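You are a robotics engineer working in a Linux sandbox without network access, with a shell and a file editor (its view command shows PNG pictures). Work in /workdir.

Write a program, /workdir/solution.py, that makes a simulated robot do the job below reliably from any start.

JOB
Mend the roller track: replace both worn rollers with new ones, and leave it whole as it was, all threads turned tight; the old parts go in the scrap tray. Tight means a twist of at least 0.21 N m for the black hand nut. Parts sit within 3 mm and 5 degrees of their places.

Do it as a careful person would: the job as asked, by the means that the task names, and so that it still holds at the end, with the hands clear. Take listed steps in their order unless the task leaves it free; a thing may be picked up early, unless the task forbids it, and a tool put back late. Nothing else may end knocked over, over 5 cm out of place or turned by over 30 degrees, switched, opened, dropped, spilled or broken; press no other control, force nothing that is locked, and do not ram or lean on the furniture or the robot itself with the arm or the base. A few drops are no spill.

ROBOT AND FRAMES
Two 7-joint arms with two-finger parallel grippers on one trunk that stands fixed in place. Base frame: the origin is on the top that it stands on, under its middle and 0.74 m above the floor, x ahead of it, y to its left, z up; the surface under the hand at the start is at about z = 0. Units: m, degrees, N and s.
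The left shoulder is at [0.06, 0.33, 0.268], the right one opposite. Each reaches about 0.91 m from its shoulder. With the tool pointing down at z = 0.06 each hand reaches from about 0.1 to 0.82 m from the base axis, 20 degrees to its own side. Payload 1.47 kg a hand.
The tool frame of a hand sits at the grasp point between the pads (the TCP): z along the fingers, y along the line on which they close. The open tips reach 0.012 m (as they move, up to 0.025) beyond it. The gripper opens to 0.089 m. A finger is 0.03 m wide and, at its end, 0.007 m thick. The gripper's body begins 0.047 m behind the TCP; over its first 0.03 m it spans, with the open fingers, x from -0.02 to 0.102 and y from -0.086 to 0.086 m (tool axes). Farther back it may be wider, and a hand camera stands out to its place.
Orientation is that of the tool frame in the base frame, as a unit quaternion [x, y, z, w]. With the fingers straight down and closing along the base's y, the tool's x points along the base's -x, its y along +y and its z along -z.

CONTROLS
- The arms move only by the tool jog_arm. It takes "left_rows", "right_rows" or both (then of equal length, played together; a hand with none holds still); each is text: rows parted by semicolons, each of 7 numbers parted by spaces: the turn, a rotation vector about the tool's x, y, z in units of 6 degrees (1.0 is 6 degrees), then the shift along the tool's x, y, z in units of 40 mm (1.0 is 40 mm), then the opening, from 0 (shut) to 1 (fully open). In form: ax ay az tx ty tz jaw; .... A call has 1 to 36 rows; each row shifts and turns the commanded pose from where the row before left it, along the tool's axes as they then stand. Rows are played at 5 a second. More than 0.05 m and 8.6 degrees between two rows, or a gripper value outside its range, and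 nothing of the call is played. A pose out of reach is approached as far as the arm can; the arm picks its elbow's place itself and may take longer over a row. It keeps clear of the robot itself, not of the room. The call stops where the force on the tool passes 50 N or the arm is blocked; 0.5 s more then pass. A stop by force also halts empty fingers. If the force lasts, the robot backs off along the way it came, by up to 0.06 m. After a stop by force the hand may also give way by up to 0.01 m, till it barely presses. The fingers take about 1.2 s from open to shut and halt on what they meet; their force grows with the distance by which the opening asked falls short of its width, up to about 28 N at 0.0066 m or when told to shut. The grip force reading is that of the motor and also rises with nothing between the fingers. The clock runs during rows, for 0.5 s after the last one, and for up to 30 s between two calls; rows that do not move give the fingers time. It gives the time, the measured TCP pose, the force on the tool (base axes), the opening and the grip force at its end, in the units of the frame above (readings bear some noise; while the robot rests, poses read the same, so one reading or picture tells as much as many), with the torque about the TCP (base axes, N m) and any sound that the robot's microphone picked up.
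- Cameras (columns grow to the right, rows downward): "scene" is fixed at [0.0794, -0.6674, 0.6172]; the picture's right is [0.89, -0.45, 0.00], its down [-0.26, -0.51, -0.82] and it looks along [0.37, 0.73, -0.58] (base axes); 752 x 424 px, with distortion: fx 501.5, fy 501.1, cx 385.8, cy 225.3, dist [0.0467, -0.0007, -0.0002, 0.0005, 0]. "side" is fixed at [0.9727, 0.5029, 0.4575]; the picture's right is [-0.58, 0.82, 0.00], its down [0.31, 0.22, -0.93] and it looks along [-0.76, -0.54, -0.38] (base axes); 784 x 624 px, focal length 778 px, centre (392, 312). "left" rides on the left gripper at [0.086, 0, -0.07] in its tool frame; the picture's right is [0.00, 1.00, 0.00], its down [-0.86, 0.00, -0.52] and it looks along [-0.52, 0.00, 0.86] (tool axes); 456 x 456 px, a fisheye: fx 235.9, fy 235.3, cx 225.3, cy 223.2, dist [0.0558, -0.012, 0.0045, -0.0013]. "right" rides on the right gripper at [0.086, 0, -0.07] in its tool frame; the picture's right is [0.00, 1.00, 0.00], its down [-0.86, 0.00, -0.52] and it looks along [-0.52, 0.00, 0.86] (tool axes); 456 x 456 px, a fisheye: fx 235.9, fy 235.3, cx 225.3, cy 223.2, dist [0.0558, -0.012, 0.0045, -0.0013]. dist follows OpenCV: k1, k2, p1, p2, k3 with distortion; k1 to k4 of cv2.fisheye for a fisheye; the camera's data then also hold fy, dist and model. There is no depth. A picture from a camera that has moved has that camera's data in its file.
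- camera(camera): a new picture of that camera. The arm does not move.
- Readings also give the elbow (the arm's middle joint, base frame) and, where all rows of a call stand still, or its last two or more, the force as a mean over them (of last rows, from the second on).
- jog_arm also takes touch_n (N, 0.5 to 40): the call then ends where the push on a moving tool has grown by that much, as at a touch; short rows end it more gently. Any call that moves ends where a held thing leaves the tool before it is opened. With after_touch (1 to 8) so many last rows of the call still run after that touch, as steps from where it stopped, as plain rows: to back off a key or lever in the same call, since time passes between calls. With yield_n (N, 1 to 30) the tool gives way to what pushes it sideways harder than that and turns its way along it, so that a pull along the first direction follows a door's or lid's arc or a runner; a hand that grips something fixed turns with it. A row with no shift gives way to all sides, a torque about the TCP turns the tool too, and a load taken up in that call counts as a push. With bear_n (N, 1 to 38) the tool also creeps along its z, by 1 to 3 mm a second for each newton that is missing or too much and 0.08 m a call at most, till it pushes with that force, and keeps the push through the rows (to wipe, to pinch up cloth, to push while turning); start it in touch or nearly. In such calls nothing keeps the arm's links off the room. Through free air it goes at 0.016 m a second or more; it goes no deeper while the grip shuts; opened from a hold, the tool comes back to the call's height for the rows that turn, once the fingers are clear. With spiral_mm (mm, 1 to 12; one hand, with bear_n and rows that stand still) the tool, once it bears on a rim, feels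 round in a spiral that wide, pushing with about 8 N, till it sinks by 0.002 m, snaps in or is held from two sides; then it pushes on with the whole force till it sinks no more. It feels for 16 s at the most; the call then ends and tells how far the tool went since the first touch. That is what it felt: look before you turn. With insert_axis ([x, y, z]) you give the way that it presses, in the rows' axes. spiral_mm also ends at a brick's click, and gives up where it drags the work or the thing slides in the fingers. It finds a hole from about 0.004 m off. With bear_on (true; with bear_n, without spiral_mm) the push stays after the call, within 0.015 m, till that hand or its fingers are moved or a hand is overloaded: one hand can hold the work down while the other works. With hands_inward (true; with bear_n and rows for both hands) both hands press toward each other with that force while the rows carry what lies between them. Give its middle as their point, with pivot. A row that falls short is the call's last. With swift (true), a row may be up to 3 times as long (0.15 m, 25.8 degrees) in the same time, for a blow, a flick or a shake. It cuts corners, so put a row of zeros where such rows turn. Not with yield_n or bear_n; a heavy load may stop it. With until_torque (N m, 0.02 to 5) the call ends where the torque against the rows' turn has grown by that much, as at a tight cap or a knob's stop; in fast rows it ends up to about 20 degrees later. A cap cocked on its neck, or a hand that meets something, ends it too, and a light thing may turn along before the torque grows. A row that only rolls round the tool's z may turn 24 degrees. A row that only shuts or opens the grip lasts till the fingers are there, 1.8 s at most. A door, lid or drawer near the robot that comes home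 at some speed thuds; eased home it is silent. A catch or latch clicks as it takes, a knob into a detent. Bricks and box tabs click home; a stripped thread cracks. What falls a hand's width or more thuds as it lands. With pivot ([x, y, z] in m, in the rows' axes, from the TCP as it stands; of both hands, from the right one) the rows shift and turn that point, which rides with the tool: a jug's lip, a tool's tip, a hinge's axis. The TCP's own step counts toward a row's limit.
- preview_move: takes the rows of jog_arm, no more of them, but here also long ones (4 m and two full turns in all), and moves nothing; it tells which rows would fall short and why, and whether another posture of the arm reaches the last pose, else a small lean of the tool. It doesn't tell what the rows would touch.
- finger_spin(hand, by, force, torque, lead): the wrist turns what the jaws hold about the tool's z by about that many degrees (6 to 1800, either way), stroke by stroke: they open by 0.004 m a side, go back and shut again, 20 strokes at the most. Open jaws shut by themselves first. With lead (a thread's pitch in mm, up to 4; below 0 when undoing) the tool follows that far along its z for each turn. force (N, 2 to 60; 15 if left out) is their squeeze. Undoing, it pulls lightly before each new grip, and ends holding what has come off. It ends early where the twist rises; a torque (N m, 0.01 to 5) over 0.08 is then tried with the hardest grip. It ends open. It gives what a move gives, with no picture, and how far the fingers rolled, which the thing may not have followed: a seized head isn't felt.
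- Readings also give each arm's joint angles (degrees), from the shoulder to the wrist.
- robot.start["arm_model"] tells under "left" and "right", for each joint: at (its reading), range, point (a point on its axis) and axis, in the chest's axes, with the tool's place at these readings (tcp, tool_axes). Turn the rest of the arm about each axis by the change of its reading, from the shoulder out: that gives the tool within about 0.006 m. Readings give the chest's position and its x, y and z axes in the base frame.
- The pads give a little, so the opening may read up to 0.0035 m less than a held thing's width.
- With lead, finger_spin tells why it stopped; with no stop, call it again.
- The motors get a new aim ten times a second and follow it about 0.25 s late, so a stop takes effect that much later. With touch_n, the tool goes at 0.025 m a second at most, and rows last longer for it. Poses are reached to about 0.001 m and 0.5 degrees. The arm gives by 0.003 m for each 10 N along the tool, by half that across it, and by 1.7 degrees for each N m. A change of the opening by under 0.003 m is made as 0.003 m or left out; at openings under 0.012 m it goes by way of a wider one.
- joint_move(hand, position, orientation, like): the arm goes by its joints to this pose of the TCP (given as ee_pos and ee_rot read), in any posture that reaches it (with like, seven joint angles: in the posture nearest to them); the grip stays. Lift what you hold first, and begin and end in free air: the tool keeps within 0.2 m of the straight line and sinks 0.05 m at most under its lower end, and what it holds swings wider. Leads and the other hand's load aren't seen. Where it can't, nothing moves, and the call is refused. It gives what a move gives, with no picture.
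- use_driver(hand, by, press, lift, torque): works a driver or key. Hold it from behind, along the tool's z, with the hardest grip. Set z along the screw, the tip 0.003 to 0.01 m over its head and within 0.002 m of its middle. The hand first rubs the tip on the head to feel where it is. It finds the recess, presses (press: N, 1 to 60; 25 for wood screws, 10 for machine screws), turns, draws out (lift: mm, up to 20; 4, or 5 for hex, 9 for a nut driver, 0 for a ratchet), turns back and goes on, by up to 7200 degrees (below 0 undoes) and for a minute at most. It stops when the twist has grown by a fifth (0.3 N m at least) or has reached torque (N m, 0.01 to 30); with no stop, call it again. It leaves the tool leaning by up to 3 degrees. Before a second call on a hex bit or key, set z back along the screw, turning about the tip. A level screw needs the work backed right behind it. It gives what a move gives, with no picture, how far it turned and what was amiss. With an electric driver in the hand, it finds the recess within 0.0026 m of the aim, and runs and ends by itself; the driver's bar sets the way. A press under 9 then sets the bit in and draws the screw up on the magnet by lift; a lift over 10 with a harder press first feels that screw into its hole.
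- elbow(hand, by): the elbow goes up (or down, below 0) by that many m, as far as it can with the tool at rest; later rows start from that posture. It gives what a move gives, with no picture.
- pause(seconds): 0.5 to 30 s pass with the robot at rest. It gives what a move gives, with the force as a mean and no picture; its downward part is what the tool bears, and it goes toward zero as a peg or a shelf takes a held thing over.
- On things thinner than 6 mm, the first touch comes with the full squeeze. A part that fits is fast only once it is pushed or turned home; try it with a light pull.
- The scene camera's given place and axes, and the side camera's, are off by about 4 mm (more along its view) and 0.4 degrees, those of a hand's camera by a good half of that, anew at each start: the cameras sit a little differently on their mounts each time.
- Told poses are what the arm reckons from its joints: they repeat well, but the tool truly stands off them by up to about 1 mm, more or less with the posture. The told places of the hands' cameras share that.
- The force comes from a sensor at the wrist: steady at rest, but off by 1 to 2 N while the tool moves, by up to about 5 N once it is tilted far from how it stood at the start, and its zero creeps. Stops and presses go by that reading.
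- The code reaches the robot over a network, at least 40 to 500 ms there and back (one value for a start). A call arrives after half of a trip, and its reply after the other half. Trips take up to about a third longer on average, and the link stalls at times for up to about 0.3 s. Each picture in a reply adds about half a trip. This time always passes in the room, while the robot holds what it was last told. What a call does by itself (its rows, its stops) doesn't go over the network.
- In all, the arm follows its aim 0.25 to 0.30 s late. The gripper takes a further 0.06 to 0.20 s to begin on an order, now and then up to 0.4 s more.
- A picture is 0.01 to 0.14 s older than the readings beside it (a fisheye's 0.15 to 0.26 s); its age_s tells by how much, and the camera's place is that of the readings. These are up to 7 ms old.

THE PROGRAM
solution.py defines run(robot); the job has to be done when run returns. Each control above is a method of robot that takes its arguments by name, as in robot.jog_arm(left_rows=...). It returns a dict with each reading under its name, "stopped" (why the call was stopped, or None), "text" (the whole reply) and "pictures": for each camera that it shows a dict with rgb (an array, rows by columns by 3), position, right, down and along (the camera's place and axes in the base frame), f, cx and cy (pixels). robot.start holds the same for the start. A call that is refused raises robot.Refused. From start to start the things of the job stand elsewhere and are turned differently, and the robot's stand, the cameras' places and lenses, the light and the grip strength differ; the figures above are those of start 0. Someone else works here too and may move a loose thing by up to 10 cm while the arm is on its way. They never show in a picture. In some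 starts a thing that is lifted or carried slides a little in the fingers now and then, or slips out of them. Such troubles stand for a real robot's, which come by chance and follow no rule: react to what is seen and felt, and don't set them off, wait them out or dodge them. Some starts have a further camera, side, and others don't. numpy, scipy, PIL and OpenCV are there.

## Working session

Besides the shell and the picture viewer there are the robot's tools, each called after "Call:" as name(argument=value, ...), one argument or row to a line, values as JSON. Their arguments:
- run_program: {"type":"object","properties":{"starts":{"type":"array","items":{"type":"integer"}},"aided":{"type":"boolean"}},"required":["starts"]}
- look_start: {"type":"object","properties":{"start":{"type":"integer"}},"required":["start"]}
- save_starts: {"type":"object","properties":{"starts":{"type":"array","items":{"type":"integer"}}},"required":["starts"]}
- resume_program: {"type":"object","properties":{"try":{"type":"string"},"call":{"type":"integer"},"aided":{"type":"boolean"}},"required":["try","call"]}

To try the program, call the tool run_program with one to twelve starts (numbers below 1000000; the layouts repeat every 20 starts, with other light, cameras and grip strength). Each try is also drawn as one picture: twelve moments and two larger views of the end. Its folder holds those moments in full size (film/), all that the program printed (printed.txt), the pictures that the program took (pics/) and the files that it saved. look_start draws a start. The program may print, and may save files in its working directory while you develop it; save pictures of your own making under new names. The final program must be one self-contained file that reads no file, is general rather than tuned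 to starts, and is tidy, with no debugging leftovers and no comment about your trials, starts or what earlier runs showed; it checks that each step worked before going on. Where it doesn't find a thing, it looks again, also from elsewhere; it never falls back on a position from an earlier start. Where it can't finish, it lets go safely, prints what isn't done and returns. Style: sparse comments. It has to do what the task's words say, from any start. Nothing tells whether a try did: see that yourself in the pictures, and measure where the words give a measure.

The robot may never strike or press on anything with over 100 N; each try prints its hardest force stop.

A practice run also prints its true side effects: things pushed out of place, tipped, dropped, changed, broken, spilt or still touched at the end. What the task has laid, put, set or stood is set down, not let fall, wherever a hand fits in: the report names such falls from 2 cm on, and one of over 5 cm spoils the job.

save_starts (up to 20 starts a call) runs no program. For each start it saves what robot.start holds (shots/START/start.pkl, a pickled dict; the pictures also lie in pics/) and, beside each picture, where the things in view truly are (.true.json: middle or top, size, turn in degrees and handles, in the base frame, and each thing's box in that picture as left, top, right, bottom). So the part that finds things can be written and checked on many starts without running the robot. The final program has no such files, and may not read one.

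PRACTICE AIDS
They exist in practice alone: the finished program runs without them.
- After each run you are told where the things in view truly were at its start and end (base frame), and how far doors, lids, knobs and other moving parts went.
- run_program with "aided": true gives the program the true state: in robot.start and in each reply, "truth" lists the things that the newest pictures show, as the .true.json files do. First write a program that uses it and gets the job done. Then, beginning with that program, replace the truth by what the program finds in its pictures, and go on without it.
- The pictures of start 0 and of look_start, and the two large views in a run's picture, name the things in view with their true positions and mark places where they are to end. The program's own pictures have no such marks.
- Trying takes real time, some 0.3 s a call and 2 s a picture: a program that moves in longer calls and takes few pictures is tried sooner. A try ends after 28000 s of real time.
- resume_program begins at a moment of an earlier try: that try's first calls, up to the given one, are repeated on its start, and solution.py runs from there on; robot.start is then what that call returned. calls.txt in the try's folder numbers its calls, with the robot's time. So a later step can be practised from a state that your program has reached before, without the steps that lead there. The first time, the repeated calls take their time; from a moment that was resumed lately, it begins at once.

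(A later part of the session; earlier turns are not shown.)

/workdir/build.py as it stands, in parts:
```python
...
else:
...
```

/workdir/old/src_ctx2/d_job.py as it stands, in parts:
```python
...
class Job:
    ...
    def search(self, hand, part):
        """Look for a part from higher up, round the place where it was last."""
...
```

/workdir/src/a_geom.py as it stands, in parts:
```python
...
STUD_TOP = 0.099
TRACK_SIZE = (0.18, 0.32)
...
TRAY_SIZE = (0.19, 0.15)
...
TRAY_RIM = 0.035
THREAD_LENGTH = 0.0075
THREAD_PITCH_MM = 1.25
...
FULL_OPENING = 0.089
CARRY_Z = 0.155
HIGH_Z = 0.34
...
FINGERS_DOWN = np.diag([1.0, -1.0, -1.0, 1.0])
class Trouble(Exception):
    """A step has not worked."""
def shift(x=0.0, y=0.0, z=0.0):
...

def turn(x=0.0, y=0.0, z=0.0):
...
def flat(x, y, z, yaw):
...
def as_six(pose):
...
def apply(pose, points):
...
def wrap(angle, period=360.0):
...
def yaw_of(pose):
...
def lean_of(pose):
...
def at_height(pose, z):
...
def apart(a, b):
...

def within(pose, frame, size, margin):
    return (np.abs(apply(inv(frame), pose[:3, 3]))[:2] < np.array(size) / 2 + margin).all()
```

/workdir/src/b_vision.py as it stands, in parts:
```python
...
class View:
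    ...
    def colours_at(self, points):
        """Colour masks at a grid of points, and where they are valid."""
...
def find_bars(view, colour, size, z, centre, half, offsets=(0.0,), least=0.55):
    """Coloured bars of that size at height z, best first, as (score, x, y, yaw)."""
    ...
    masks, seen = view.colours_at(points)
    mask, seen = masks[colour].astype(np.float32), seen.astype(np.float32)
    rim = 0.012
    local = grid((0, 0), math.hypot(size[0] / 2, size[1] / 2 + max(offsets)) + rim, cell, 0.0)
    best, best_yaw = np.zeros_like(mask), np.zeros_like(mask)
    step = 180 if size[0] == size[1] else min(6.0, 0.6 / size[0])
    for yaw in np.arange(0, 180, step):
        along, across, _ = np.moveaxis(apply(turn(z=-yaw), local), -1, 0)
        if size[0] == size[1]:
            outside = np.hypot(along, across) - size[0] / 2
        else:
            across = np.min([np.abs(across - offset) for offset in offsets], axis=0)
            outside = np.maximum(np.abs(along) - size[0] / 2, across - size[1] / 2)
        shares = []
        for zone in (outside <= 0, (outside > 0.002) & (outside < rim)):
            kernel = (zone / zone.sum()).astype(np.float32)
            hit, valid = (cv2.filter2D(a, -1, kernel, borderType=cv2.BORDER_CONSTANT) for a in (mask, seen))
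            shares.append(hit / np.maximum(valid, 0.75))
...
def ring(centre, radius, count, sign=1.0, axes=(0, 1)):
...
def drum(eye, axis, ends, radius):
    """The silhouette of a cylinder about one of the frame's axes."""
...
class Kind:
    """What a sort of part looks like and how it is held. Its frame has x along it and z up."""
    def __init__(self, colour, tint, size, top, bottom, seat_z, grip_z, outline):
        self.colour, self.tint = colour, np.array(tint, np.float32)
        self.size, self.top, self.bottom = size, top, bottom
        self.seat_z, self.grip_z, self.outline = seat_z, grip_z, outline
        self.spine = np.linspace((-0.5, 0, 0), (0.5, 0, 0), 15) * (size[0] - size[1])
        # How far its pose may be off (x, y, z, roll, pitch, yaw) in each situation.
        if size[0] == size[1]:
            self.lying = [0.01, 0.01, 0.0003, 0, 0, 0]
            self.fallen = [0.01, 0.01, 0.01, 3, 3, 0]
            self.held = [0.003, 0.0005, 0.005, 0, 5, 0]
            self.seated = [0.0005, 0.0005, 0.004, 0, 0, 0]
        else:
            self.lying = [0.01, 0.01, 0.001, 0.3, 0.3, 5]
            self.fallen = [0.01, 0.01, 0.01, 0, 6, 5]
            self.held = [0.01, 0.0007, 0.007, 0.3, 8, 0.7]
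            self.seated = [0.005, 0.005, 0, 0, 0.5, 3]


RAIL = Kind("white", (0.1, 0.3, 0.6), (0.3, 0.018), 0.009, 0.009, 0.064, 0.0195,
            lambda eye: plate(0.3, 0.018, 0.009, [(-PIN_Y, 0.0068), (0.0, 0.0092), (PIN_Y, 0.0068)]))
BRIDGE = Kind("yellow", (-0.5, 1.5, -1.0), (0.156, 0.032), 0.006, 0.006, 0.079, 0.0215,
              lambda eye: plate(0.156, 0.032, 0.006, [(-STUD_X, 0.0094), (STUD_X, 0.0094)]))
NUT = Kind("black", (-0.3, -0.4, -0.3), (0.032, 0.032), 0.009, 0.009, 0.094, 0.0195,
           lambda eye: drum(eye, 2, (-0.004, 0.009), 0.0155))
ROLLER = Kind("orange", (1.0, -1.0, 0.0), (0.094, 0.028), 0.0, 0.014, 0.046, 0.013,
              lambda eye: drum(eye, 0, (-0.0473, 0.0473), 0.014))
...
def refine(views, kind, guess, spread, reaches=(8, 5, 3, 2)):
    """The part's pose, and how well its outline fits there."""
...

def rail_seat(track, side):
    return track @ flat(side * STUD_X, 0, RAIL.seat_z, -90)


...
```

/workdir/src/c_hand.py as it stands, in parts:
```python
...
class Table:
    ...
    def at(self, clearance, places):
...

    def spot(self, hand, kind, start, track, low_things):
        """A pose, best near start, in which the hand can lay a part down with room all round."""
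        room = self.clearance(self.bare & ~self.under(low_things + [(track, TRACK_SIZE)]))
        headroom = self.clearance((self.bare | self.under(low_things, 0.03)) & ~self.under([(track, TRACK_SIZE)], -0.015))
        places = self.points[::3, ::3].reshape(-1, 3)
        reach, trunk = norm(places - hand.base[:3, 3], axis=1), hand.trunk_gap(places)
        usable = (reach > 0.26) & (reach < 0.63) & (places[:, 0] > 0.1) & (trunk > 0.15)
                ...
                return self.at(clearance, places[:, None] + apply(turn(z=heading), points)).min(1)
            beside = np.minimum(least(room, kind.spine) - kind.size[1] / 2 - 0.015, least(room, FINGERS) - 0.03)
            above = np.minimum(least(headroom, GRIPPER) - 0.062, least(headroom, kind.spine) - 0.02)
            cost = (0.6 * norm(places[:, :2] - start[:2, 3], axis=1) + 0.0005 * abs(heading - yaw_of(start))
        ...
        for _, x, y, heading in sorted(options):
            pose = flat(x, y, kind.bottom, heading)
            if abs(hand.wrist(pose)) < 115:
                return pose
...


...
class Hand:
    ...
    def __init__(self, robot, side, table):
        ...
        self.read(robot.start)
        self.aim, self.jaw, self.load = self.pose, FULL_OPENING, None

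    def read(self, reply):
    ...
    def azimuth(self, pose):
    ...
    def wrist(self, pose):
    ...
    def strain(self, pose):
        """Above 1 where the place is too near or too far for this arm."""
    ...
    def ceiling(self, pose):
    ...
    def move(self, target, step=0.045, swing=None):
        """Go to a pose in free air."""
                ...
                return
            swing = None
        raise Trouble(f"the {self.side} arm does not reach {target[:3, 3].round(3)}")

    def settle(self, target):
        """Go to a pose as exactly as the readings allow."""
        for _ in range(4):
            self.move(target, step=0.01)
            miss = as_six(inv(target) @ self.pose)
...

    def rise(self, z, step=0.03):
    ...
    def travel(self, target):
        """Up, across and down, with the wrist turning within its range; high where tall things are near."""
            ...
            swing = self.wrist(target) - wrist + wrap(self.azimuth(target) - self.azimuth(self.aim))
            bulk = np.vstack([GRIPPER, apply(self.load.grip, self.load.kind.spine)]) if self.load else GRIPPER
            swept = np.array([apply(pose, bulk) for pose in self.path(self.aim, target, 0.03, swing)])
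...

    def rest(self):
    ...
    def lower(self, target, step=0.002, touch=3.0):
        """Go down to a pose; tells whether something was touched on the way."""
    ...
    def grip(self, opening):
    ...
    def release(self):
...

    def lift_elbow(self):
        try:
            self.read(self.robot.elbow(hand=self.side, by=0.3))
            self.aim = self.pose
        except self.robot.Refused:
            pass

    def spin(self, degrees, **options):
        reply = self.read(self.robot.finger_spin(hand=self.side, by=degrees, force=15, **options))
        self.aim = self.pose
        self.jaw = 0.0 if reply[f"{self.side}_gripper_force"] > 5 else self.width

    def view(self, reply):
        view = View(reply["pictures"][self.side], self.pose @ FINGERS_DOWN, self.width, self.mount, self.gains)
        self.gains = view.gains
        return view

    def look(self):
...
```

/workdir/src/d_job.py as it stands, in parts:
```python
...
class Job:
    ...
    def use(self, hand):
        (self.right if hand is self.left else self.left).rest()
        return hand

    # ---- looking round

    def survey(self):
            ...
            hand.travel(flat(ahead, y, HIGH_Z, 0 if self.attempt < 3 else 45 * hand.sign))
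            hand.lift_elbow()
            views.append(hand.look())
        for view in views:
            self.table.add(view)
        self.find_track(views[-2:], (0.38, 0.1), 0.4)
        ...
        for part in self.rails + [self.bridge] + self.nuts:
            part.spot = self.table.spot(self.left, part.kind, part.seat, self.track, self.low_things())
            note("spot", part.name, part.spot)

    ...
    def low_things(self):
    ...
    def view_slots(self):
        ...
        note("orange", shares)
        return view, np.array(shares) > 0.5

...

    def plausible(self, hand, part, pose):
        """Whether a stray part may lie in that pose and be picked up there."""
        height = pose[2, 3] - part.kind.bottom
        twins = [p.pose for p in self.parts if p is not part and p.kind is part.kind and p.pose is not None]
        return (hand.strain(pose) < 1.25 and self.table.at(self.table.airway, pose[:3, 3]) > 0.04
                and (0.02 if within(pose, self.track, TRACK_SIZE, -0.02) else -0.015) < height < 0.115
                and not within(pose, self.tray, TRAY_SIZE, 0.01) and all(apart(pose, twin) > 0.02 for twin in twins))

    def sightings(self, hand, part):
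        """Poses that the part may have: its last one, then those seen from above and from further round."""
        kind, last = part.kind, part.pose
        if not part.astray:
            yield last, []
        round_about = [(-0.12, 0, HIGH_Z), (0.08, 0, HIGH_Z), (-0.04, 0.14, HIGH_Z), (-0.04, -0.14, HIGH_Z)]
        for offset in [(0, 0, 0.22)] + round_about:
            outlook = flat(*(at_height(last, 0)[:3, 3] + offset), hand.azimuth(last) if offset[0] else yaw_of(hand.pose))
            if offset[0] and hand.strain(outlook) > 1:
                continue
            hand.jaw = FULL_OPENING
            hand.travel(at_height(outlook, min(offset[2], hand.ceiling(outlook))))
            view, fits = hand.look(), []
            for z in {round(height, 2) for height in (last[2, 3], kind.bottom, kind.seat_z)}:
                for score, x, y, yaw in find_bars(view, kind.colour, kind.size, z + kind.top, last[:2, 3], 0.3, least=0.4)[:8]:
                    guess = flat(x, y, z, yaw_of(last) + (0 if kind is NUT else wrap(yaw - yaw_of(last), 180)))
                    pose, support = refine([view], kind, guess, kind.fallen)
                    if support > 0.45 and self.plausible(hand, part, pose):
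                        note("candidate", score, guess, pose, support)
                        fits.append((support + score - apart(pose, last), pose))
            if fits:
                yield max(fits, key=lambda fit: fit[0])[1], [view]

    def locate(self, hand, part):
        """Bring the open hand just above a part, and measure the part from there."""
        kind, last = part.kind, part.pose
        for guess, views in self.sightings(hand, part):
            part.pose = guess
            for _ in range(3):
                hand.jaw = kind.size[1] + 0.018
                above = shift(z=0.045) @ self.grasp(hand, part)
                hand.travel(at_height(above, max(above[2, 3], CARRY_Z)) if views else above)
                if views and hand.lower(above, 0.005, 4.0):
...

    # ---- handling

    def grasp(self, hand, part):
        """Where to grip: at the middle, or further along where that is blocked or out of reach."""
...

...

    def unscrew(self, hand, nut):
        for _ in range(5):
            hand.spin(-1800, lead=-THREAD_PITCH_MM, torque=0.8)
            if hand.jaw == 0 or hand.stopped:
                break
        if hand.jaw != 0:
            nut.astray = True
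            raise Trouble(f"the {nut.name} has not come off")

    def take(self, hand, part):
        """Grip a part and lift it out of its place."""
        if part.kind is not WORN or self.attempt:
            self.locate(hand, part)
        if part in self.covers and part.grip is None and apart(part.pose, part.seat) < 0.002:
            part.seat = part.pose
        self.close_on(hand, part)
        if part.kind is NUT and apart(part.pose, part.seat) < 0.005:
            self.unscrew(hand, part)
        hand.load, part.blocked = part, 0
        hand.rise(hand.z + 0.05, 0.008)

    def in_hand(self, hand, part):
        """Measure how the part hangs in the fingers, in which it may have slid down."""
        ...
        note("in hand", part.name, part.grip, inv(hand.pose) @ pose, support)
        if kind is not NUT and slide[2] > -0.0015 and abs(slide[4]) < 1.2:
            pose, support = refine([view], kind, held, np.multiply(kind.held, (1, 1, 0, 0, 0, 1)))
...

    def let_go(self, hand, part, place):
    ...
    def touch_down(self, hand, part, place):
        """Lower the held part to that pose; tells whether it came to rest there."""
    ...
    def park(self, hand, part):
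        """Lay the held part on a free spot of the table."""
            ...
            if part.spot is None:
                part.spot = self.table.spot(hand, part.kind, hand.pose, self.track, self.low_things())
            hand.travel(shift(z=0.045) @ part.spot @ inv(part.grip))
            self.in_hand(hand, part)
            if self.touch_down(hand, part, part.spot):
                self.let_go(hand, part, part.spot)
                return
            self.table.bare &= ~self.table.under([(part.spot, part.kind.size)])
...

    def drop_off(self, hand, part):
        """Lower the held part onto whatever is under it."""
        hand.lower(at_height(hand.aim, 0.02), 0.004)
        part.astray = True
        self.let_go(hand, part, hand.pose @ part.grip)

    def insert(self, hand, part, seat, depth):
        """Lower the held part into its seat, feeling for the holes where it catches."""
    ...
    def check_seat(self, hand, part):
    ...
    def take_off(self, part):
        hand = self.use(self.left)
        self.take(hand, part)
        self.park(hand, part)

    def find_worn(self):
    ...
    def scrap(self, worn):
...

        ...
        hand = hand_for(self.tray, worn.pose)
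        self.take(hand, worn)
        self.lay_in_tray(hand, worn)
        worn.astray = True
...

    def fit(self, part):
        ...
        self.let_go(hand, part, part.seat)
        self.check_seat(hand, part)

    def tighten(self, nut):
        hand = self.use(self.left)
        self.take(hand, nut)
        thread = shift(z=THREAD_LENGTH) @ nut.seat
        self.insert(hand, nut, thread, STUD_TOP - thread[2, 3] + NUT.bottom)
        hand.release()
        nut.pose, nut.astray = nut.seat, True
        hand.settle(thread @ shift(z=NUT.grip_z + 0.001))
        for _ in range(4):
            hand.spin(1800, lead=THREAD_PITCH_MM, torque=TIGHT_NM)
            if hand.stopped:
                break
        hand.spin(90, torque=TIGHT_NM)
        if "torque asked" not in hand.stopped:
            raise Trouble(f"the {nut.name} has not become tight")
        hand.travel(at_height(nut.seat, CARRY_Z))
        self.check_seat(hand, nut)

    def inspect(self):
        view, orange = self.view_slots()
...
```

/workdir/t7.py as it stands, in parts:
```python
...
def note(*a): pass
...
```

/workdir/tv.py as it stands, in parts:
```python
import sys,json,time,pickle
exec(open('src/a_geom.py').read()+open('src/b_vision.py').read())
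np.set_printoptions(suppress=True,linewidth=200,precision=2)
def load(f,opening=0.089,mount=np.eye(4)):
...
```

```bash
cd /workdir && python3 - <<'E'
def sub(f,a,b):
    s=open(f).read(); assert s.count(a)==1,(f,a,s.count(a)); open(f,'w').write(s.replace(a,b))
def between(f,a,b,new):
    s=open(f).read(); i=s.index(a); j=s.index(b,i); open(f,'w').write(s[:i]+new+s[j:])
V,H,J='src/b_vision.py','src/c_hand.py','src/d_job.py'
sub(V,'''        self.spine = np.linspace((-0.5, 0, 0), (0.5, 0, 0), 15) * (size[0] - size[1])
''','''        self.round = size[0] == size[1]
''')
sub(V,'''        if size[0] == size[1]:
            self.lying''','''        if self.round:
            self.lying''')
sub(V,'''ROLLER = Kind(''','''UPTURNED_NUT = Kind("black", NUT.tint, NUT.size, 0.0065, 0.0065, NUT.seat_z, 0.021,
                    lambda eye: drum(eye, 2, (-0.0065, 0.0065), 0.0155))
NUT_ON_EDGE = Kind("black", NUT.tint, (0.013, 0.032), 0.0, 0.0153, NUT.seat_z, 0.015,
                   lambda eye: drum(eye, 0, (-0.0065, 0.0065), 0.0155))
NUTS = (NUT, UPTURNED_NUT, NUT_ON_EDGE)
ROLLER = Kind(''')
sub(V,'''def rail_seat(''','''def refine_stray(views, kind, guess):
    """As refine, for a part that may have fallen over; the kind comes first and tells how it lies."""
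    if kind not in NUTS:
        return kind, *refine(views, kind, guess, kind.fallen)
    guess = flat(*guess[:3, 3], yaw_of(guess))
    trials = [(NUT, guess)] + [(NUT_ON_EDGE, guess @ turn(z=yaw)) for yaw in range(-60, 91, 30)]
    return max(((k, *refine(views, k, pose, k.fallen)) for k, pose in trials), key=lambda fit: fit[2] + 0.05 * fit[0].round)


def orient_nut(view, kind, pose):
    """The bright boss marks the underside. A nut on edge gets the x axis that leads away from it."""
    face = pose @ (shift(z=0.012) if kind.round else shift(0.0095) @ turn(y=90))
    masks, _ = view.colours_at(apply(face, ring(np.zeros(3), 0.0065, 24)[None, :, :3]))
    note("boss", masks["black"].mean())
    if masks["black"].mean() > 0.6:
        return kind, pose
    return (UPTURNED_NUT, pose @ shift(z=0.0025)) if kind.round else (kind, pose @ turn(z=180))


def rail_seat(''')
sub('src/a_geom.py','''def within(''','''def spine(size):
    return np.linspace((-0.5, 0, 0), (0.5, 0, 0), 15) * (size[0] - size[1])


def within(''')
sub('src/a_geom.py','''THREAD_LENGTH''','''TIPPING_ROOM = (0.38, 0.08)
THREAD_LENGTH''')
sub(H,'''    def spot(self, hand, kind, start, track, low_things):
        """A pose, best near start, in which the hand can lay a part down with room all round."""''','''    def spot(self, hand, size, start, track, low_things, overhang=0.0):
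        """A pose, best near start, with room all round a part of that size; the wrist may stand overhang behind it."""''')
sub(H,'least(room, kind.spine) - kind.size[1] / 2','least(room, spine(size)) - size[1] / 2')
sub(H,'least(headroom, kind.spine)','least(headroom, spine(size))')
sub(H,'''            pose = flat(x, y, kind.bottom, heading)
            if abs(hand.wrist(pose)) < 115:''','''            pose = flat(x, y, 0, heading)
            if abs(hand.wrist(pose)) < 115 and hand.strain(pose @ shift(-overhang)) < 0.8:''')
sub(H,'self.load.kind.spine','spine(self.load.kind.size)')
sub(H,'''        self.aim, self.jaw, self.load = self.pose, FULL_OPENING, None
''','''        self.aim, self.jaw, self.load, self.cramped = self.pose, FULL_OPENING, None, False
''')
sub(H,'''            swing = None
        raise Trouble(f"the {self.side} arm does not''','''            swing = None
        self.cramped = True
        raise Trouble(f"the {self.side} arm does not''')
between(H,'    def lift_elbow(self):','    def spin(','''    def lift_elbow(self):
        """The arm reaches best with its elbow on top; a cramped arm gets there by its joints."""
        try:
            if self.cramped:
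                self.cramped = False
                self.rest()
                tool = self.pose @ FINGERS_DOWN
                like = [-self.sign * self.azimuth(self.pose), -30, 0, 130, 0, 70, self.sign * self.wrist(self.pose)]
                self.read(self.robot.joint_move(hand=self.side, position=tool[:3, 3].tolist(), like=like,
                                                orientation=Rotation.from_matrix(tool[:3, :3]).as_quat().tolist()))
            self.read(self.robot.elbow(hand=self.side, by=0.3))
        except self.robot.Refused as refusal:
            print(f"The {self.side} elbow stays where it is: {refusal}")
        self.aim = self.pose

''')
sub(J,'''.rest()
        return hand
''','''.rest()
        hand.lift_elbow()
        return hand
''')
sub(J,'self.table.spot(self.left, part.kind, part.seat','self.table.spot(self.left, part.kind.size, part.seat')
sub(J,'self.table.spot(hand, part.kind, hand.pose','self.table.spot(hand, part.kind.size, hand.pose')
sub(J,'np.array(shares) > 0.5','np.array(shares) > 0.25')
between(J,'    def plausible(','    # ---- handling','''    def plausible(self, hand, part, pose):
        """Whether a stray part may lie in that pose and be picked up there."""
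        height = pose[2, 3] - part.kind.bottom
        twins = [p.pose for p in self.parts if p is not part and p.kind.colour == part.kind.colour and p.pose is not None]
        return (hand.strain(pose) < 1.25 and self.table.at(self.table.airway, pose[:3, 3]) > 0.04
                and (0.02 if within(pose, self.track, TRACK_SIZE, -0.02) else -0.02) < height < 0.115
                and not within(pose, self.tray, TRAY_SIZE, 0.01) and all(apart(pose, twin) > 0.02 for twin in twins))

    def sightings(self, hand, part):
        """How the part may lie: as it last did, then as seen from above that place and from all round."""
        kind, last = part.kind, part.pose
        if not part.astray:
            yield kind, last, []
        reach = (0.42, 0.3, 0.54)[self.attempt % 3]
        round_about = [hand.base @ turn(z=hand.sign * angle) @ shift(reach, 0, HIGH_Z) for angle in range(-60, 81, 28)]
        round_about = [pose for pose in round_about if self.table.at(self.table.airway, pose[:3, 3]) > 0.03]
        overhead = flat(*last[:2, 3], min(0.22, hand.ceiling(last)), yaw_of(hand.pose))
        for outlook in [overhead] * (not hand.cramped) + sorted(round_about, key=lambda pose: apart(pose, last)):
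            hand.jaw = FULL_OPENING
            hand.travel(outlook)
            view, fits = hand.look(), []
            size, least = (NUT.size, 0.3) if kind in NUTS else (kind.size, 0.4)
            for z in {round(height, 2) for height in (last[2, 3], kind.bottom, kind.seat_z)}:
                for score, x, y, yaw in find_bars(view, kind.colour, size, z + kind.top, outlook[:2, 3], 0.31, least=least)[:8]:
                    yaw = hand.azimuth(shift(x, y)) if kind in NUTS else yaw_of(last) + wrap(yaw - yaw_of(last), 180)
                    lying, pose, support = refine_stray([view], kind, flat(x, y, z, yaw))
                    if support > (0.7 if kind in NUTS else 0.45) and self.plausible(hand, part, pose):
                        note("candidate", lying.size, score, flat(x, y, z, yaw), pose, support)
                        fits.append((support + 0.5 * score - 0.5 * apart(pose, last), lying, pose))
            if fits:
                yield *max(fits, key=lambda fit: fit[0])[1:], [view]

    def locate(self, hand, part):
        """Bring the open hand just above a part, and measure the part from there."""
        for kind, pose, views in self.sightings(hand, part):
            for _ in range(4):
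                hand.jaw = kind.size[1] + 0.018
                above = shift(z=0.045) @ self.grasp(hand, kind, pose, part.blocked)
                hand.travel(at_height(above, max(above[2, 3], CARRY_Z)) if views else above)
                if views and hand.lower(above, 0.005, 4.0):
                    hand.rise(hand.z + 0.01)
                view, guess = hand.look(), pose
                if views:
                    kind, pose, support = refine_stray(views + [view], kind, guess)
                else:
                    pose, support = refine([view], kind, guess, kind.lying)
                note("locate", part.name, kind.size, guess, pose, support)
                if support < (0.55 if views and kind not in NUTS else 0.7):
                    break
                if norm(pose[:3, 3] - guess[:3, 3]) < 0.006 and abs(wrap(yaw_of(pose) - yaw_of(guess))) < 20:
                    part.blocked *= apart(pose, part.pose) < 0.02
                    part.kind, part.pose = orient_nut(view, kind, pose) if views and kind in NUTS else (kind, pose)
                    part.astray = False
                    return
        raise Trouble(f"the {part.name} is not found")

''')
between(J,'    def grasp(','    def unscrew(','''    def grasp(self, hand, kind, pose, blocked):
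        """Where to grip: at the middle, or further along where that is blocked or out of reach."""
        middle = flat(*pose[:3, 3], yaw_of(pose))
        if kind not in NUTS:
            middle = middle @ turn(y=lean_of(pose)[1])
        slack = np.clip(kind.size[0] / 2 - 0.022, 0, 0.05)
        wanted = slack * (0, 1, -1)[blocked % 3]
        along = min(np.linspace(-slack, slack, 21), key=lambda x: abs(x - wanted)
                    + 5 * max(0, abs(apart(middle @ shift(x), hand.base) - 0.44) - 0.25))
        return middle @ shift(along, 0, kind.grip_z)

    def close_on(self, hand, part, grasp):
        kind = part.kind
        hand.jaw = kind.size[1] + 0.018
        hand.travel(shift(z=0.035) @ grasp)
        if hand.lower(grasp, 0.005, 4.0):
            if hand.z > grasp[2, 3] + 0.005:
                part.blocked += 1
                if kind.round:
                    part.pose = flat(*part.pose[:3, 3], hand.azimuth(grasp) + wrap(hand.wrist(grasp) + 50, 180))
                raise Trouble(f"something is in the way of the fingers at the {part.name}")
            hand.rise(hand.z + 0.0025)
        hand.grip(0.0)
        if abs(hand.width - kind.size[1]) > 0.003:
            raise Trouble(f"the fingers missed the {part.name}")
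        held = as_six(inv(hand.pose) @ part.pose)
        part.grip = shift(held[0], 0, held[2])
        if kind in (RAIL, BRIDGE) and refine([hand.look()], kind, hand.pose @ part.grip, kind.lying)[1] < 0.68:
            raise Trouble(f"the {part.name} is not where it was gripped")

''')
between(J,'    def unscrew(','    def in_hand(','''    def unscrew(self, hand, nut):
        if nut.pose[2, 3] > NUT.seat_z + 0.005:
            hand.spin(360, lead=THREAD_PITCH_MM, torque=0.08)
        for _ in range(5):
            hand.spin(-1800, lead=-THREAD_PITCH_MM, torque=0.8)
            if hand.jaw == 0 or hand.stopped:
                break
        if hand.jaw != 0:
            nut.astray = True
            raise Trouble(f"the {nut.name} has not come off")

    def lift(self, hand, part):
        """Grip a part that has been located and lift it out of its place."""
        self.close_on(hand, part, self.grasp(hand, part.kind, part.pose, part.blocked))
        if part.kind in NUTS and apart(part.pose, part.seat) < 0.005:
            self.unscrew(hand, part)
        hand.load, part.blocked = part, 0
        hand.rise(hand.z + 0.05, 0.008)

''')
sub(J,'if kind is not NUT and slide[2]','if not kind.round and slide[2]')
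sub(J,'''            hand.travel(shift(z=0.045) @ part.spot @ inv(part.grip))
            self.in_hand(hand, part)
            if self.touch_down(hand, part, part.spot):
                self.let_go(hand, part, part.spot)
''','''            place = at_height(part.spot, part.kind.bottom)
            hand.travel(shift(z=0.045) @ place @ inv(part.grip))
            self.in_hand(hand, part)
            if self.touch_down(hand, part, place):
                self.let_go(hand, part, place)
''')
sub(J,'''        hand.lower(at_height(hand.aim, 0.02), 0.004)
        part.astray = True
        self.let_go(hand, part, hand.pose @ part.grip)
''','''        hand.lower(at_height(hand.aim, 0.015), 0.003)
        part.astray = True
        self.let_go(hand, part, flat(*(hand.pose @ part.grip)[:3, 3], yaw_of(hand.pose)))

    def tip_over(self, hand, nut):
        """Take a nut that lies wrong to a roomy spot and give it a quarter turn toward upright."""
        nut.spot = None
        nut.spot = self.table.spot(hand, TIPPING_ROOM, nut.pose, self.track, self.low_things(), 0.21)
        self.lift(hand, nut)
        self.park(hand, nut)
        self.locate(hand, nut)
        middle = flat(*nut.pose[:3, 3], yaw_of(nut.pose))
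        self.close_on(hand, nut, middle @ turn(y=27) @ shift(-0.003, 0, 0.024))
        hand.load = nut
        hand.rise(hand.z + 0.02, 0.008)
        hand.move(at_height(middle, 0.035) @ turn(y=-53) @ inv(nut.grip))
        self.drop_off(hand, nut)
        self.locate(hand, nut)
''')
sub(J,'''        self.take(hand, part)
        self.park(hand, part)
''','''        self.locate(hand, part)
        if part.grip is None and apart(part.pose, part.seat) < 0.002:
            part.seat = part.pose
        self.lift(hand, part)
        self.park(hand, part)
''')
sub(J,'''        self.take(hand, worn)
''','''        if self.attempt:
            self.locate(hand, worn)
        self.lift(hand, worn)
''')
sub(J,'''        self.take(hand, part)
        self.insert(''','''        self.locate(hand, part)
        self.lift(hand, part)
        self.insert(''')
sub(J,'''        self.check_seat(hand, part)
''','''        self.check_seat(hand, part)
        part.spot = None
''')
between(J,'    def tighten(','        for _ in range(4):\n            hand.spin(1800','''    def tighten(self, nut):
        hand = self.use(self.left)
        self.locate(hand, nut)
        for _ in range(3):
            if nut.kind is not NUT:
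                self.tip_over(hand, nut)
        if nut.kind is not NUT:
            raise Trouble(f"the {nut.name} is not upright")
        thread = shift(z=THREAD_LENGTH) @ nut.seat
        if apart(nut.pose, thread) < 0.003 and nut.pose[2, 3] < thread[2, 3] + 0.003 and not nut.blocked:
            thread = at_height(thread, nut.pose[2, 3])
            hand.travel(thread @ shift(z=NUT.grip_z + 0.03))
        else:
            self.lift(hand, nut)
            self.insert(hand, nut, thread, STUD_TOP - thread[2, 3] + NUT.bottom)
            hand.release()
        nut.pose, nut.astray, nut.blocked = nut.seat, True, 1
        hand.settle(thread @ shift(z=NUT.grip_z + 0.001))
''')
E
sed -i 's/^def LIMIT.*/def LIMIT(name, part): return 1/' hook_carry.py
python3 build.py hook hook_carry.py && grep -n "self.take\|\.spine" src/*.py
```

```text
1237 lines
src/d_job.py:30:            *[(f"take off the {part.name}", self.take_off, part) for part in self.covers],
```

```bash
cd /workdir && python3 - <<'E'
def sub(f,a,b):
    s=open(f).read(); assert s.count(a)==1,(f,a,s.count(a)); open(f,'w').write(s.replace(a,b))
sub('src/d_job.py','[overhead] * (not hand.cramped) + sorted','[overhead] + sorted')
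sub('src/d_job.py','yield *max(fits, key=lambda fit: fit[0])[1:], [view]','_, lying, pose = max(fits, key=lambda fit: fit[0])\n                yield lying, pose, [view]')
sub('src/b_vision.py','return kind, *refine(views, kind, guess, kind.fallen)','return (kind, *refine(views, kind, guess, kind.fallen))')
E
python3 build.py hook hook_carry.py
cat > drops.py <<'E'
import sys,re,glob
for f in sorted(glob.glob(f'runs/{sys.argv[1]}_*/log.txt')):
    L=open(f).read().split('\n'); print('==',f.split('/')[1], [l for l in L if '## END' in l])
    for i,l in enumerate(L):
        if l.startswith('## DROP') or 'slipped' in l:
            name=re.search(r'nut|bridge|rail|worn|new roller',l).group(0).replace('new ','')
            t=next((x for x in L[i:] if 'TRUE' in x),'')
            T=[x for x in re.findall(name+r'\[.*?\]@\S+',t) if not re.search(r'roller\[\d+, -?\d+, 46\]@-90/90',x)]
            j=next((k for k in range(i+3,len(L)) if re.search('## (DROP|END)',L[k])),len(L)); tr=[x.split(' ',2)[2][-45:] for x in L[i+2:j] if 'TROUBLE' in x and 'test drop' not in x]
            print('  ',re.sub(r' \|.*','>',l[3:]),' '.join(T),len(tr),sorted(set(tr)))
E
```

```text
1238 lines
```

Call:
run_program(
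  starts=[12,22,24,26,28,30],
  aided=true,
)

```text
start 12: the program ran to its end; ended at 1213 s after 354 calls; force stops 0; side effects: none; picture: runs/016_start12/film.png
truly, at the start (base frame, m): orange roller middle [0.28, 0.23, 0.046], turned -90.0 degrees; orange roller middle [0.219, 0.429, 0.025], turned -71.0 degrees; orange roller middle [0.28, 0.126, 0.046], turned -90.0 degrees; orange roller middle [0.239, 0.373, 0.025], turned -71.0 degrees; orange roller middle [0.28, 0.022, 0.046], turned -90.0 degrees; orange roller middle [0.28, -0.03, 0.046], turned -90.0 degrees; white guide rail middle [0.221, 0.1, 0.064], turned -90.0 degrees; white guide rail middle [0.339, 0.1, 0.064], turned -90.0 degrees; yellow sensor bridge middle [0.28, 0.1, 0.089], turned -90.0 degrees; black hand nut middle [0.221, 0.1, 0.094], turned -90.0 degrees; black hand nut middle [0.339, 0.1, 0.094], turned -90.0 degrees; worn roller middle [0.28, 0.178, 0.046], turned -90.0 degrees; worn roller middle [0.28, 0.074, 0.046], turned -90.0 degrees; scrap top [0.21, -0.178, 0.004], turned -110.0 degrees; leaflet middle [0.487, 0.175, 0.133], turned -88.0 degrees; scrap tray middle [0.21, -0.178, 0.018], turned -110.0 degrees
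truly, at the end (base frame, m): orange roller middle [0.28, 0.23, 0.046], turned -90.0 degrees; orange roller middle [0.219, 0.429, 0.025], turned -71.0 degrees; orange roller middle [0.28, 0.126, 0.046], turned -90.0 degrees; orange roller middle [0.239, 0.373, 0.025], turned -71.0 degrees; orange roller middle [0.28, 0.022, 0.046], turned -90.0 degrees; orange roller middle [0.28, -0.03, 0.046], turned -90.0 degrees; white guide rail middle [0.221, 0.1, 0.064], turned -90.0 degrees; white guide rail middle [0.339, 0.1, 0.064], turned -90.0 degrees; yellow sensor bridge middle [0.28, 0.1, 0.089], turned -90.0 degrees; black hand nut middle [0.109, 0.633, 0.015], turned 132.0 degrees; black hand nut middle [0.377, 0.118, 0.015], turned -64.0 degrees; worn roller middle [0.28, 0.178, 0.046], turned -90.0 degrees; worn roller middle [0.28, 0.074, 0.046], turned -90.0 degrees; scrap top [0.21, -0.178, 0.004], turned -110.0 degrees; roller cradle middle [0.229, 0.401, 0.014], turned -71.0 degrees; circlip carton middle [0.6, -0.535, 0.045], turned -98.0 degrees
While trying to take off the near nut: test drop
While trying to take off the far nut: test drop
While trying to take off the far nut: the far nut is not found
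While trying to take off the far nut: the far nut is not found
While trying to take off the far nut: something is in the way of the fingers at the far nut
While trying to take off the far nut: the far nut is not found
While trying to take off the far nut: something is in the way of the fingers at the far nut
While trying to take off the far nut: something is in the way of the fingers at the far nut
While trying to take off the far nut: the far nut is not found
While trying to take off the far nut: something is in the way of the fingers at the far nut
While trying to take off the far nut: something is in the way of the fingers at the far nut
While trying to take off the far nut: the far nut is not found
While trying to take off the far nut: something is in the way of the fingers at the far nut
While trying to take off the far nut: something is in the way of the fingers at the far nut
While trying to take off the far nut: the far nut is not found
Not done: take off the far nut; take off the bridge; take off the near rail; take off the far rail; find the worn rollers; scrap the first worn roller; scrap the second worn roller; fit the first new roller; fit the second new roller; fit the far rail; fit the near rail; fit the bridge; tighten the near nut; tighten the far nut; check the finished track

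start 22: the program ran to its end; ended at 1930 s after 513 calls; force stops 0; side effects: none; picture: runs/016_start22/film.png
truly, at the start (base frame, m): orange roller middle [0.43, 0.33, 0.046], turned -90.0 degrees; orange roller middle [0.344, 0.502, 0.025], turned -76.0 degrees; orange roller middle [0.43, 0.226, 0.046], turned -90.0 degrees; orange roller middle [0.359, 0.444, 0.025], turned -76.0 degrees; orange roller middle [0.43, 0.122, 0.046], turned -90.0 degrees; orange roller middle [0.43, 0.07, 0.046], turned -90.0 degrees; white guide rail middle [0.371, 0.2, 0.064], turned -90.0 degrees; white guide rail middle [0.489, 0.2, 0.064], turned -90.0 degrees; yellow sensor bridge middle [0.43, 0.2, 0.089], turned -90.0 degrees; black hand nut middle [0.371, 0.2, 0.094], turned -90.0 degrees; black hand nut middle [0.489, 0.2, 0.094], turned -90.0 degrees; worn roller middle [0.43, 0.278, 0.046], turned -90.0 degrees; worn roller middle [0.43, 0.174, 0.046], turned -90.0 degrees; scrap top [0.402, -0.097, 0.004], turned -56.0 degrees; roller cradle middle [0.351, 0.473, 0.014], turned -76.0 degrees; scrap tray middle [0.402, -0.097, 0.018], turned -56.0 degrees
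truly, at the end (base frame, m): orange roller middle [0.43, 0.33, 0.046], turned -90.0 degrees; orange roller middle [0.339, 0.495, 0.025], turned -75.0 degrees; orange roller middle [0.43, 0.226, 0.046], turned -90.0 degrees; orange roller middle [0.355, 0.434, 0.025], turned -75.0 degrees; orange roller middle [0.43, 0.122, 0.046], turned -90.0 degrees; orange roller middle [0.43, 0.07, 0.046], turned -90.0 degrees; white guide rail middle [0.371, 0.2, 0.064], turned -90.0 degrees; white guide rail middle [0.489, 0.2, 0.064], turned -90.0 degrees; yellow sensor bridge middle [0.43, 0.2, 0.089], turned -90.0 degrees; black hand nut middle [0.333, 0.71, 0.015], turned 90.0 degrees; black hand nut middle [0.383, 0.471, 0.023], turned -111.0 degrees; worn roller middle [0.43, 0.278, 0.046], turned -90.0 degrees; worn roller middle [0.43, 0.174, 0.046], turned -90.0 degrees; scrap top [0.402, -0.097, 0.004], turned -56.0 degrees; scrap tray middle [0.402, -0.097, 0.018], turned -56.0 degrees
While trying to take off the near nut: test drop
While trying to take off the far nut: test drop
While trying to take off the far nut: the far nut is not found
While trying to take off the far nut: the fingers missed the far nut
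While trying to take off the far nut: the far nut is not found
While trying to take off the far nut: something is in the way of the fingers at the far nut
While trying to take off the far nut: the far nut is not found
While trying to take off the far nut: the far nut is not found
While trying to take off the far nut: the far nut is not found
While trying to take off the far nut: the far nut is not found
While trying to take off the far nut: the far nut is not found
While trying to take off the far nut: the far nut is not found
While trying to take off the far nut: the far nut is not found
While trying to take off the far nut: the far nut is not found
While trying to take off the far nut: the far nut is not found
Not done: take off the far nut; take off the bridge; take off the near rail; take off the far rail; find the worn rollers; scrap the first worn roller; scrap the second worn roller; fit the first new roller; fit the second new roller; fit the far rail; fit the near rail; fit the bridge; tighten the near nut; tighten the far nut; check the finished track

start 24: the program ran to its end; ended at 1217 s after 407 calls; force stops 0; side effects: none; picture: runs/016_start24/film.png
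truly, at the start (base frame, m): orange roller middle [0.43, 0.18, 0.046], turned -90.0 degrees; orange roller middle [0.331, 0.323, 0.025], turned -104.0 degrees; orange roller middle [0.43, 0.076, 0.046], turned -90.0 degrees; orange roller middle [0.316, 0.265, 0.025], turned -104.0 degrees; orange roller middle [0.43, -0.028, 0.046], turned -90.0 degrees; orange roller middle [0.43, -0.08, 0.046], turned -90.0 degrees; white guide rail middle [0.371, 0.05, 0.064], turned -90.0 degrees; white guide rail middle [0.489, 0.05, 0.064], turned -90.0 degrees; yellow sensor bridge middle [0.43, 0.05, 0.089], turned -90.0 degrees; black hand nut middle [0.371, 0.05, 0.094], turned -90.0 degrees; black hand nut middle [0.489, 0.05, 0.094], turned -90.0 degrees; worn roller middle [0.43, 0.128, 0.046], turned -90.0 degrees; worn roller middle [0.43, 0.024, 0.046], turned -90.0 degrees; scrap top [0.345, -0.236, 0.004], turned -114.0 degrees; roller cradle middle [0.324, 0.294, 0.014], turned -104.0 degrees; scrap tray middle [0.345, -0.236, 0.018], turned -114.0 degrees
truly, at the end (base frame, m): orange roller middle [0.43, 0.18, 0.046], turned -90.0 degrees; orange roller middle [0.333, 0.323, 0.025], turned -104.0 degrees; orange roller middle [0.43, 0.076, 0.046], turned -90.0 degrees; orange roller middle [0.318, 0.265, 0.025], turned -104.0 degrees; orange roller middle [0.43, -0.028, 0.046], turned -90.0 degrees; orange roller middle [0.43, -0.08, 0.046], turned -90.0 degrees; white guide rail middle [0.371, 0.05, 0.064], turned -90.0 degrees; white guide rail middle [0.489, 0.05, 0.064], turned -90.0 degrees; yellow sensor bridge middle [0.43, 0.05, 0.089], turned -90.0 degrees; black hand nut middle [0.396, 0.232, 0.015], turned 8.0 degrees; black hand nut middle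 [0.489, 0.05, 0.094], turned -90.0 degrees; worn roller middle [0.43, 0.128, 0.046], turned -90.0 degrees; worn roller middle [0.43, 0.024, 0.046], turned -90.0 degrees; scrap top [0.345, -0.236, 0.004], turned -114.0 degrees
While trying to take off the near nut: test drop
While trying to take off the near nut: the near nut is not found
While trying to take off the near nut: something is in the way of the fingers at the near nut
While trying to take off the near nut: the near nut is not found
While trying to take off the near nut: something is in the way of the fingers at the near nut
While trying to take off the near nut: the near nut is not found
While trying to take off the near nut: the near nut is not found
While trying to take off the near nut: something is in the way of the fingers at the near nut
While trying to take off the near nut: something is in the way of the fingers at the near nut
While trying to take off the near nut: something is in the way of the fingers at the near nut
While trying to take off the near nut: the near nut is not found
While trying to take off the near nut: something is in the way of the fingers at the near nut
While trying to take off the near nut: the near nut is not found
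While trying to take off the near nut: the near nut is not found
Not done: take off the near nut; take off the far nut; take off the bridge; take off the near rail; take off the far rail; find the worn rollers; scrap the first worn roller; scrap the second worn roller; fit the first new roller; fit the second new roller; fit the far rail; fit the near rail; fit the bridge; tighten the near nut; tighten the far nut; check the finished track

start 26: the program ran to its end; ended at 1325 s after 411 calls; force stops 0; side effects: none; picture: runs/016_start26/film.png
truly, at the start (base frame, m): orange roller middle [0.33, 0.18, 0.046], turned -90.0 degrees; orange roller middle [0.242, 0.36, 0.025], turned -76.0 degrees; orange roller middle [0.33, 0.076, 0.046], turned -90.0 degrees; orange roller middle [0.257, 0.302, 0.025], turned -76.0 degrees; orange roller middle [0.33, -0.028, 0.046], turned -90.0 degrees; orange roller middle [0.33, -0.08, 0.046], turned -90.0 degrees; white guide rail middle [0.271, 0.05, 0.064], turned -90.0 degrees; white guide rail middle [0.389, 0.05, 0.064], turned -90.0 degrees; yellow sensor bridge middle [0.33, 0.05, 0.089], turned -90.0 degrees; black hand nut middle [0.271, 0.05, 0.094], turned -90.0 degrees; black hand nut middle [0.389, 0.05, 0.094], turned -90.0 degrees; worn roller middle [0.33, 0.128, 0.046], turned -90.0 degrees; worn roller middle [0.33, 0.024, 0.046], turned -90.0 degrees; scrap top [0.267, -0.23, 0.004], turned -96.0 degrees; leaflet middle [0.582, 0.021, 0.133], turned -92.0 degrees; scrap tray middle [0.267, -0.23, 0.018], turned -96.0 degrees
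truly, at the end (base frame, m): orange roller middle [0.33, 0.18, 0.046], turned -90.0 degrees; orange roller middle [0.242, 0.36, 0.025], turned -76.0 degrees; orange roller middle [0.33, 0.076, 0.046], turned -90.0 degrees; orange roller middle [0.257, 0.302, 0.025], turned -76.0 degrees; orange roller middle [0.33, -0.028, 0.046], turned -90.0 degrees; orange roller middle [0.33, -0.08, 0.046], turned -90.0 degrees; white guide rail middle [0.271, 0.05, 0.064], turned -90.0 degrees; white guide rail middle [0.389, 0.05, 0.064], turned -90.0 degrees; yellow sensor bridge middle [0.33, 0.05, 0.089], turned -90.0 degrees; black hand nut middle [0.298, 0.155, 0.023], turned 23.0 degrees; black hand nut middle [0.389, 0.05, 0.094], turned -90.0 degrees; worn roller middle [0.33, 0.128, 0.046], turned -90.0 degrees; worn roller middle [0.33, 0.024, 0.046], turned -90.0 degrees; scrap top [0.267, -0.23, 0.004], turned -96.0 degrees
While trying to take off the near nut: test drop
While trying to take off the near nut: the near nut is not found
While trying to take off the near nut: the near nut is not found
While trying to take off the near nut: the near nut is not found
While trying to take off the near nut: the near nut is not found
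While trying to take off the near nut: the near nut is not found
While trying to take off the near nut: the near nut is not found
While trying to take off the near nut: the near nut is not found
While trying to take off the near nut: the near nut is not found
While trying to take off the near nut: the near nut is not found
While trying to take off the near nut: the near nut is not found
While trying to take off the near nut: the near nut is not found
While trying to take off the near nut: the near nut is not found
While trying to take off the near nut: the near nut is not found
Not done: take off the near nut; take off the far nut; take off the bridge; take off the near rail; take off the far rail; find the worn rollers; scrap the first worn roller; scrap the second worn roller; fit the first new roller; fit the second new roller; fit the far rail; fit the near rail; fit the bridge; tighten the near nut; tighten the far nut; check the finished track

start 28: the program ran to its end; ended at 483 s after 176 calls; force stops 0; side effects: none; picture: runs/016_start28/film.png
truly, at the start (base frame, m): orange roller middle [0.43, 0.18, 0.046], turned -90.0 degrees; orange roller middle [0.515, 0.352, 0.025], turned -116.0 degrees; orange roller middle [0.43, 0.076, 0.046], turned -90.0 degrees; orange roller middle [0.489, 0.298, 0.025], turned -116.0 degrees; orange roller middle [0.43, -0.028, 0.046], turned -90.0 degrees; orange roller middle [0.43, -0.08, 0.046], turned -90.0 degrees; white guide rail middle [0.371, 0.05, 0.064], turned -90.0 degrees; white guide rail middle [0.489, 0.05, 0.064], turned -90.0 degrees; yellow sensor bridge middle [0.43, 0.05, 0.089], turned -90.0 degrees; black hand nut middle [0.371, 0.05, 0.094], turned -90.0 degrees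; black hand nut middle [0.489, 0.05, 0.094], turned -90.0 degrees; worn roller middle [0.43, 0.128, 0.046], turned -90.0 degrees; worn roller middle [0.43, 0.024, 0.046], turned -90.0 degrees; scrap top [0.424, -0.263, 0.004], turned -71.0 degrees; roller cradle middle [0.502, 0.325, 0.014], turned -116.0 degrees; scrap tray middle [0.424, -0.263, 0.018], turned -71.0 degrees
truly, at the end (base frame, m): orange roller middle [0.43, 0.18, 0.046], turned -90.0 degrees; orange roller middle [0.515, 0.352, 0.025], turned -116.0 degrees; orange roller middle [0.43, 0.076, 0.046], turned -90.0 degrees; orange roller middle [0.489, 0.298, 0.025], turned -116.0 degrees; orange roller middle [0.43, -0.028, 0.046], turned -90.0 degrees; orange roller middle [0.43, -0.08, 0.046], turned -90.0 degrees; white guide rail middle [0.371, 0.05, 0.064], turned -90.0 degrees; white guide rail middle [0.489, 0.05, 0.064], turned -90.0 degrees; yellow sensor bridge middle [0.43, 0.05, 0.089], turned -90.0 degrees; black hand nut middle [0.109, 0.46, 0.009], turned -139.0 degrees; black hand nut middle [0.489, 0.05, 0.094], turned -90.0 degrees; worn roller middle [0.43, 0.128, 0.046], turned -90.0 degrees; worn roller middle [0.43, 0.024, 0.046], turned -90.0 degrees; scrap top [0.424, -0.263, 0.004], turned -71.0 degrees; roller cradle middle [0.502, 0.325, 0.014], turned -116.0 degrees
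While trying to take off the near nut: test drop
While trying to take off the near nut: the left arm does not reach [0.11 0.46 0.06]
While trying to take off the near nut: the left arm does not reach [0.11 0.46 0.07]
While trying to take off the near nut: the left arm does not reach [0.11 0.46 0.07]
While trying to take off the near nut: the left arm does not reach [0.11 0.46 0.07]
While trying to take off the near nut: the left arm does not reach [0.11 0.46 0.07]
While trying to take off the near nut: the left arm does not reach [0.11 0.46 0.07]
While trying to take off the near nut: the left arm does not reach [0.11 0.46 0.07]
While trying to take off the near nut: the left arm does not reach [0.11 0.46 0.07]
While trying to take off the near nut: the left arm does not reach [0.11 0.46 0.07]
While trying to take off the near nut: the left arm does not reach [0.11 0.46 0.07]
While trying to take off the near nut: the left arm does not reach [0.11 0.46 0.07]
While trying to take off the near nut: the left arm does not reach [0.11 0.46 0.07]
While trying to take off the near nut: the left arm does not reach [0.11 0.46 0.07]
Not done: take off the near nut; take off the far nut; take off the bridge; take off the near rail; take off the far rail; find the worn rollers; scrap the first worn roller; scrap the second worn roller; fit the first new roller; fit the second new roller; fit the far rail; fit the near rail; fit the bridge; tighten the near nut; tighten the far nut; check the finished track

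start 30: the program ran to its end; ended at 1573 s after 444 calls; force stops 0; side effects: none; picture: runs/016_start30/film.png
truly, at the start (base frame, m): orange roller middle [0.38, 0.18, 0.046], turned -90.0 degrees; orange roller middle [0.373, 0.358, 0.025], turned -69.0 degrees; orange roller middle [0.38, 0.076, 0.046], turned -90.0 degrees; orange roller middle [0.394, 0.302, 0.025], turned -69.0 degrees; orange roller middle [0.38, -0.028, 0.046], turned -90.0 degrees; orange roller middle [0.38, -0.08, 0.046], turned -90.0 degrees; white guide rail middle [0.321, 0.05, 0.064], turned -90.0 degrees; white guide rail middle [0.439, 0.05, 0.064], turned -90.0 degrees; yellow sensor bridge middle [0.38, 0.05, 0.089], turned -90.0 degrees; black hand nut middle [0.321, 0.05, 0.094], turned -90.0 degrees; black hand nut middle [0.439, 0.05, 0.094], turned -90.0 degrees; worn roller middle [0.38, 0.128, 0.046], turned -90.0 degrees; worn roller middle [0.38, 0.024, 0.046], turned -90.0 degrees; scrap top [0.421, -0.225, 0.004], turned -107.0 degrees; roller cradle middle [0.383, 0.33, 0.014], turned -69.0 degrees; scrap tray middle [0.421, -0.225, 0.018], turned -107.0 degrees
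truly, at the end (base frame, m): orange roller middle [0.38, 0.18, 0.046], turned -90.0 degrees; orange roller middle [0.373, 0.358, 0.025], turned -69.0 degrees; orange roller middle [0.38, 0.076, 0.046], turned -90.0 degrees; orange roller middle [0.394, 0.302, 0.025], turned -69.0 degrees; orange roller middle [0.38, -0.028, 0.046], turned -90.0 degrees; orange roller middle [0.38, -0.08, 0.046], turned -90.0 degrees; white guide rail middle [0.321, 0.05, 0.064], turned -90.0 degrees; white guide rail middle [0.439, 0.05, 0.064], turned -90.0 degrees; yellow sensor bridge middle [0.38, 0.05, 0.089], turned -90.0 degrees; black hand nut middle [0.199, 0.621, 0.015], turned -120.0 degrees; black hand nut middle [0.555, 0.148, 0.009], turned -164.0 degrees; worn roller middle [0.38, 0.128, 0.046], turned -90.0 degrees; worn roller middle [0.38, 0.024, 0.046], turned -90.0 degrees; scrap top [0.421, -0.225, 0.004], turned -107.0 degrees
While trying to take off the near nut: test drop
While trying to take off the far nut: test drop
While trying to take off the far nut: the far nut is not found
While trying to take off the far nut: the far nut is not found
While trying to take off the far nut: the far nut is not found
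While trying to take off the far nut: the far nut is not found
While trying to take off the far nut: the far nut is not found
While trying to take off the far nut: the far nut is not found
While trying to take off the far nut: the far nut is not found
While trying to take off the far nut: the far nut is not found
While trying to take off the far nut: the far nut is not found
While trying to take off the far nut: the far nut is not found
While trying to take off the far nut: the far nut is not found
While trying to take off the far nut: the far nut is not found
While trying to take off the far nut: the far nut is not found
Not done: take off the far nut; take off the bridge; take off the near rail; take off the far rail; find the worn rollers; scrap the first worn roller; scrap the second worn roller; fit the first new roller; fit the second new roller; fit the far rail; fit the near rail; fit the bridge; tighten the near nut; tighten the far nut; check the finished track
```

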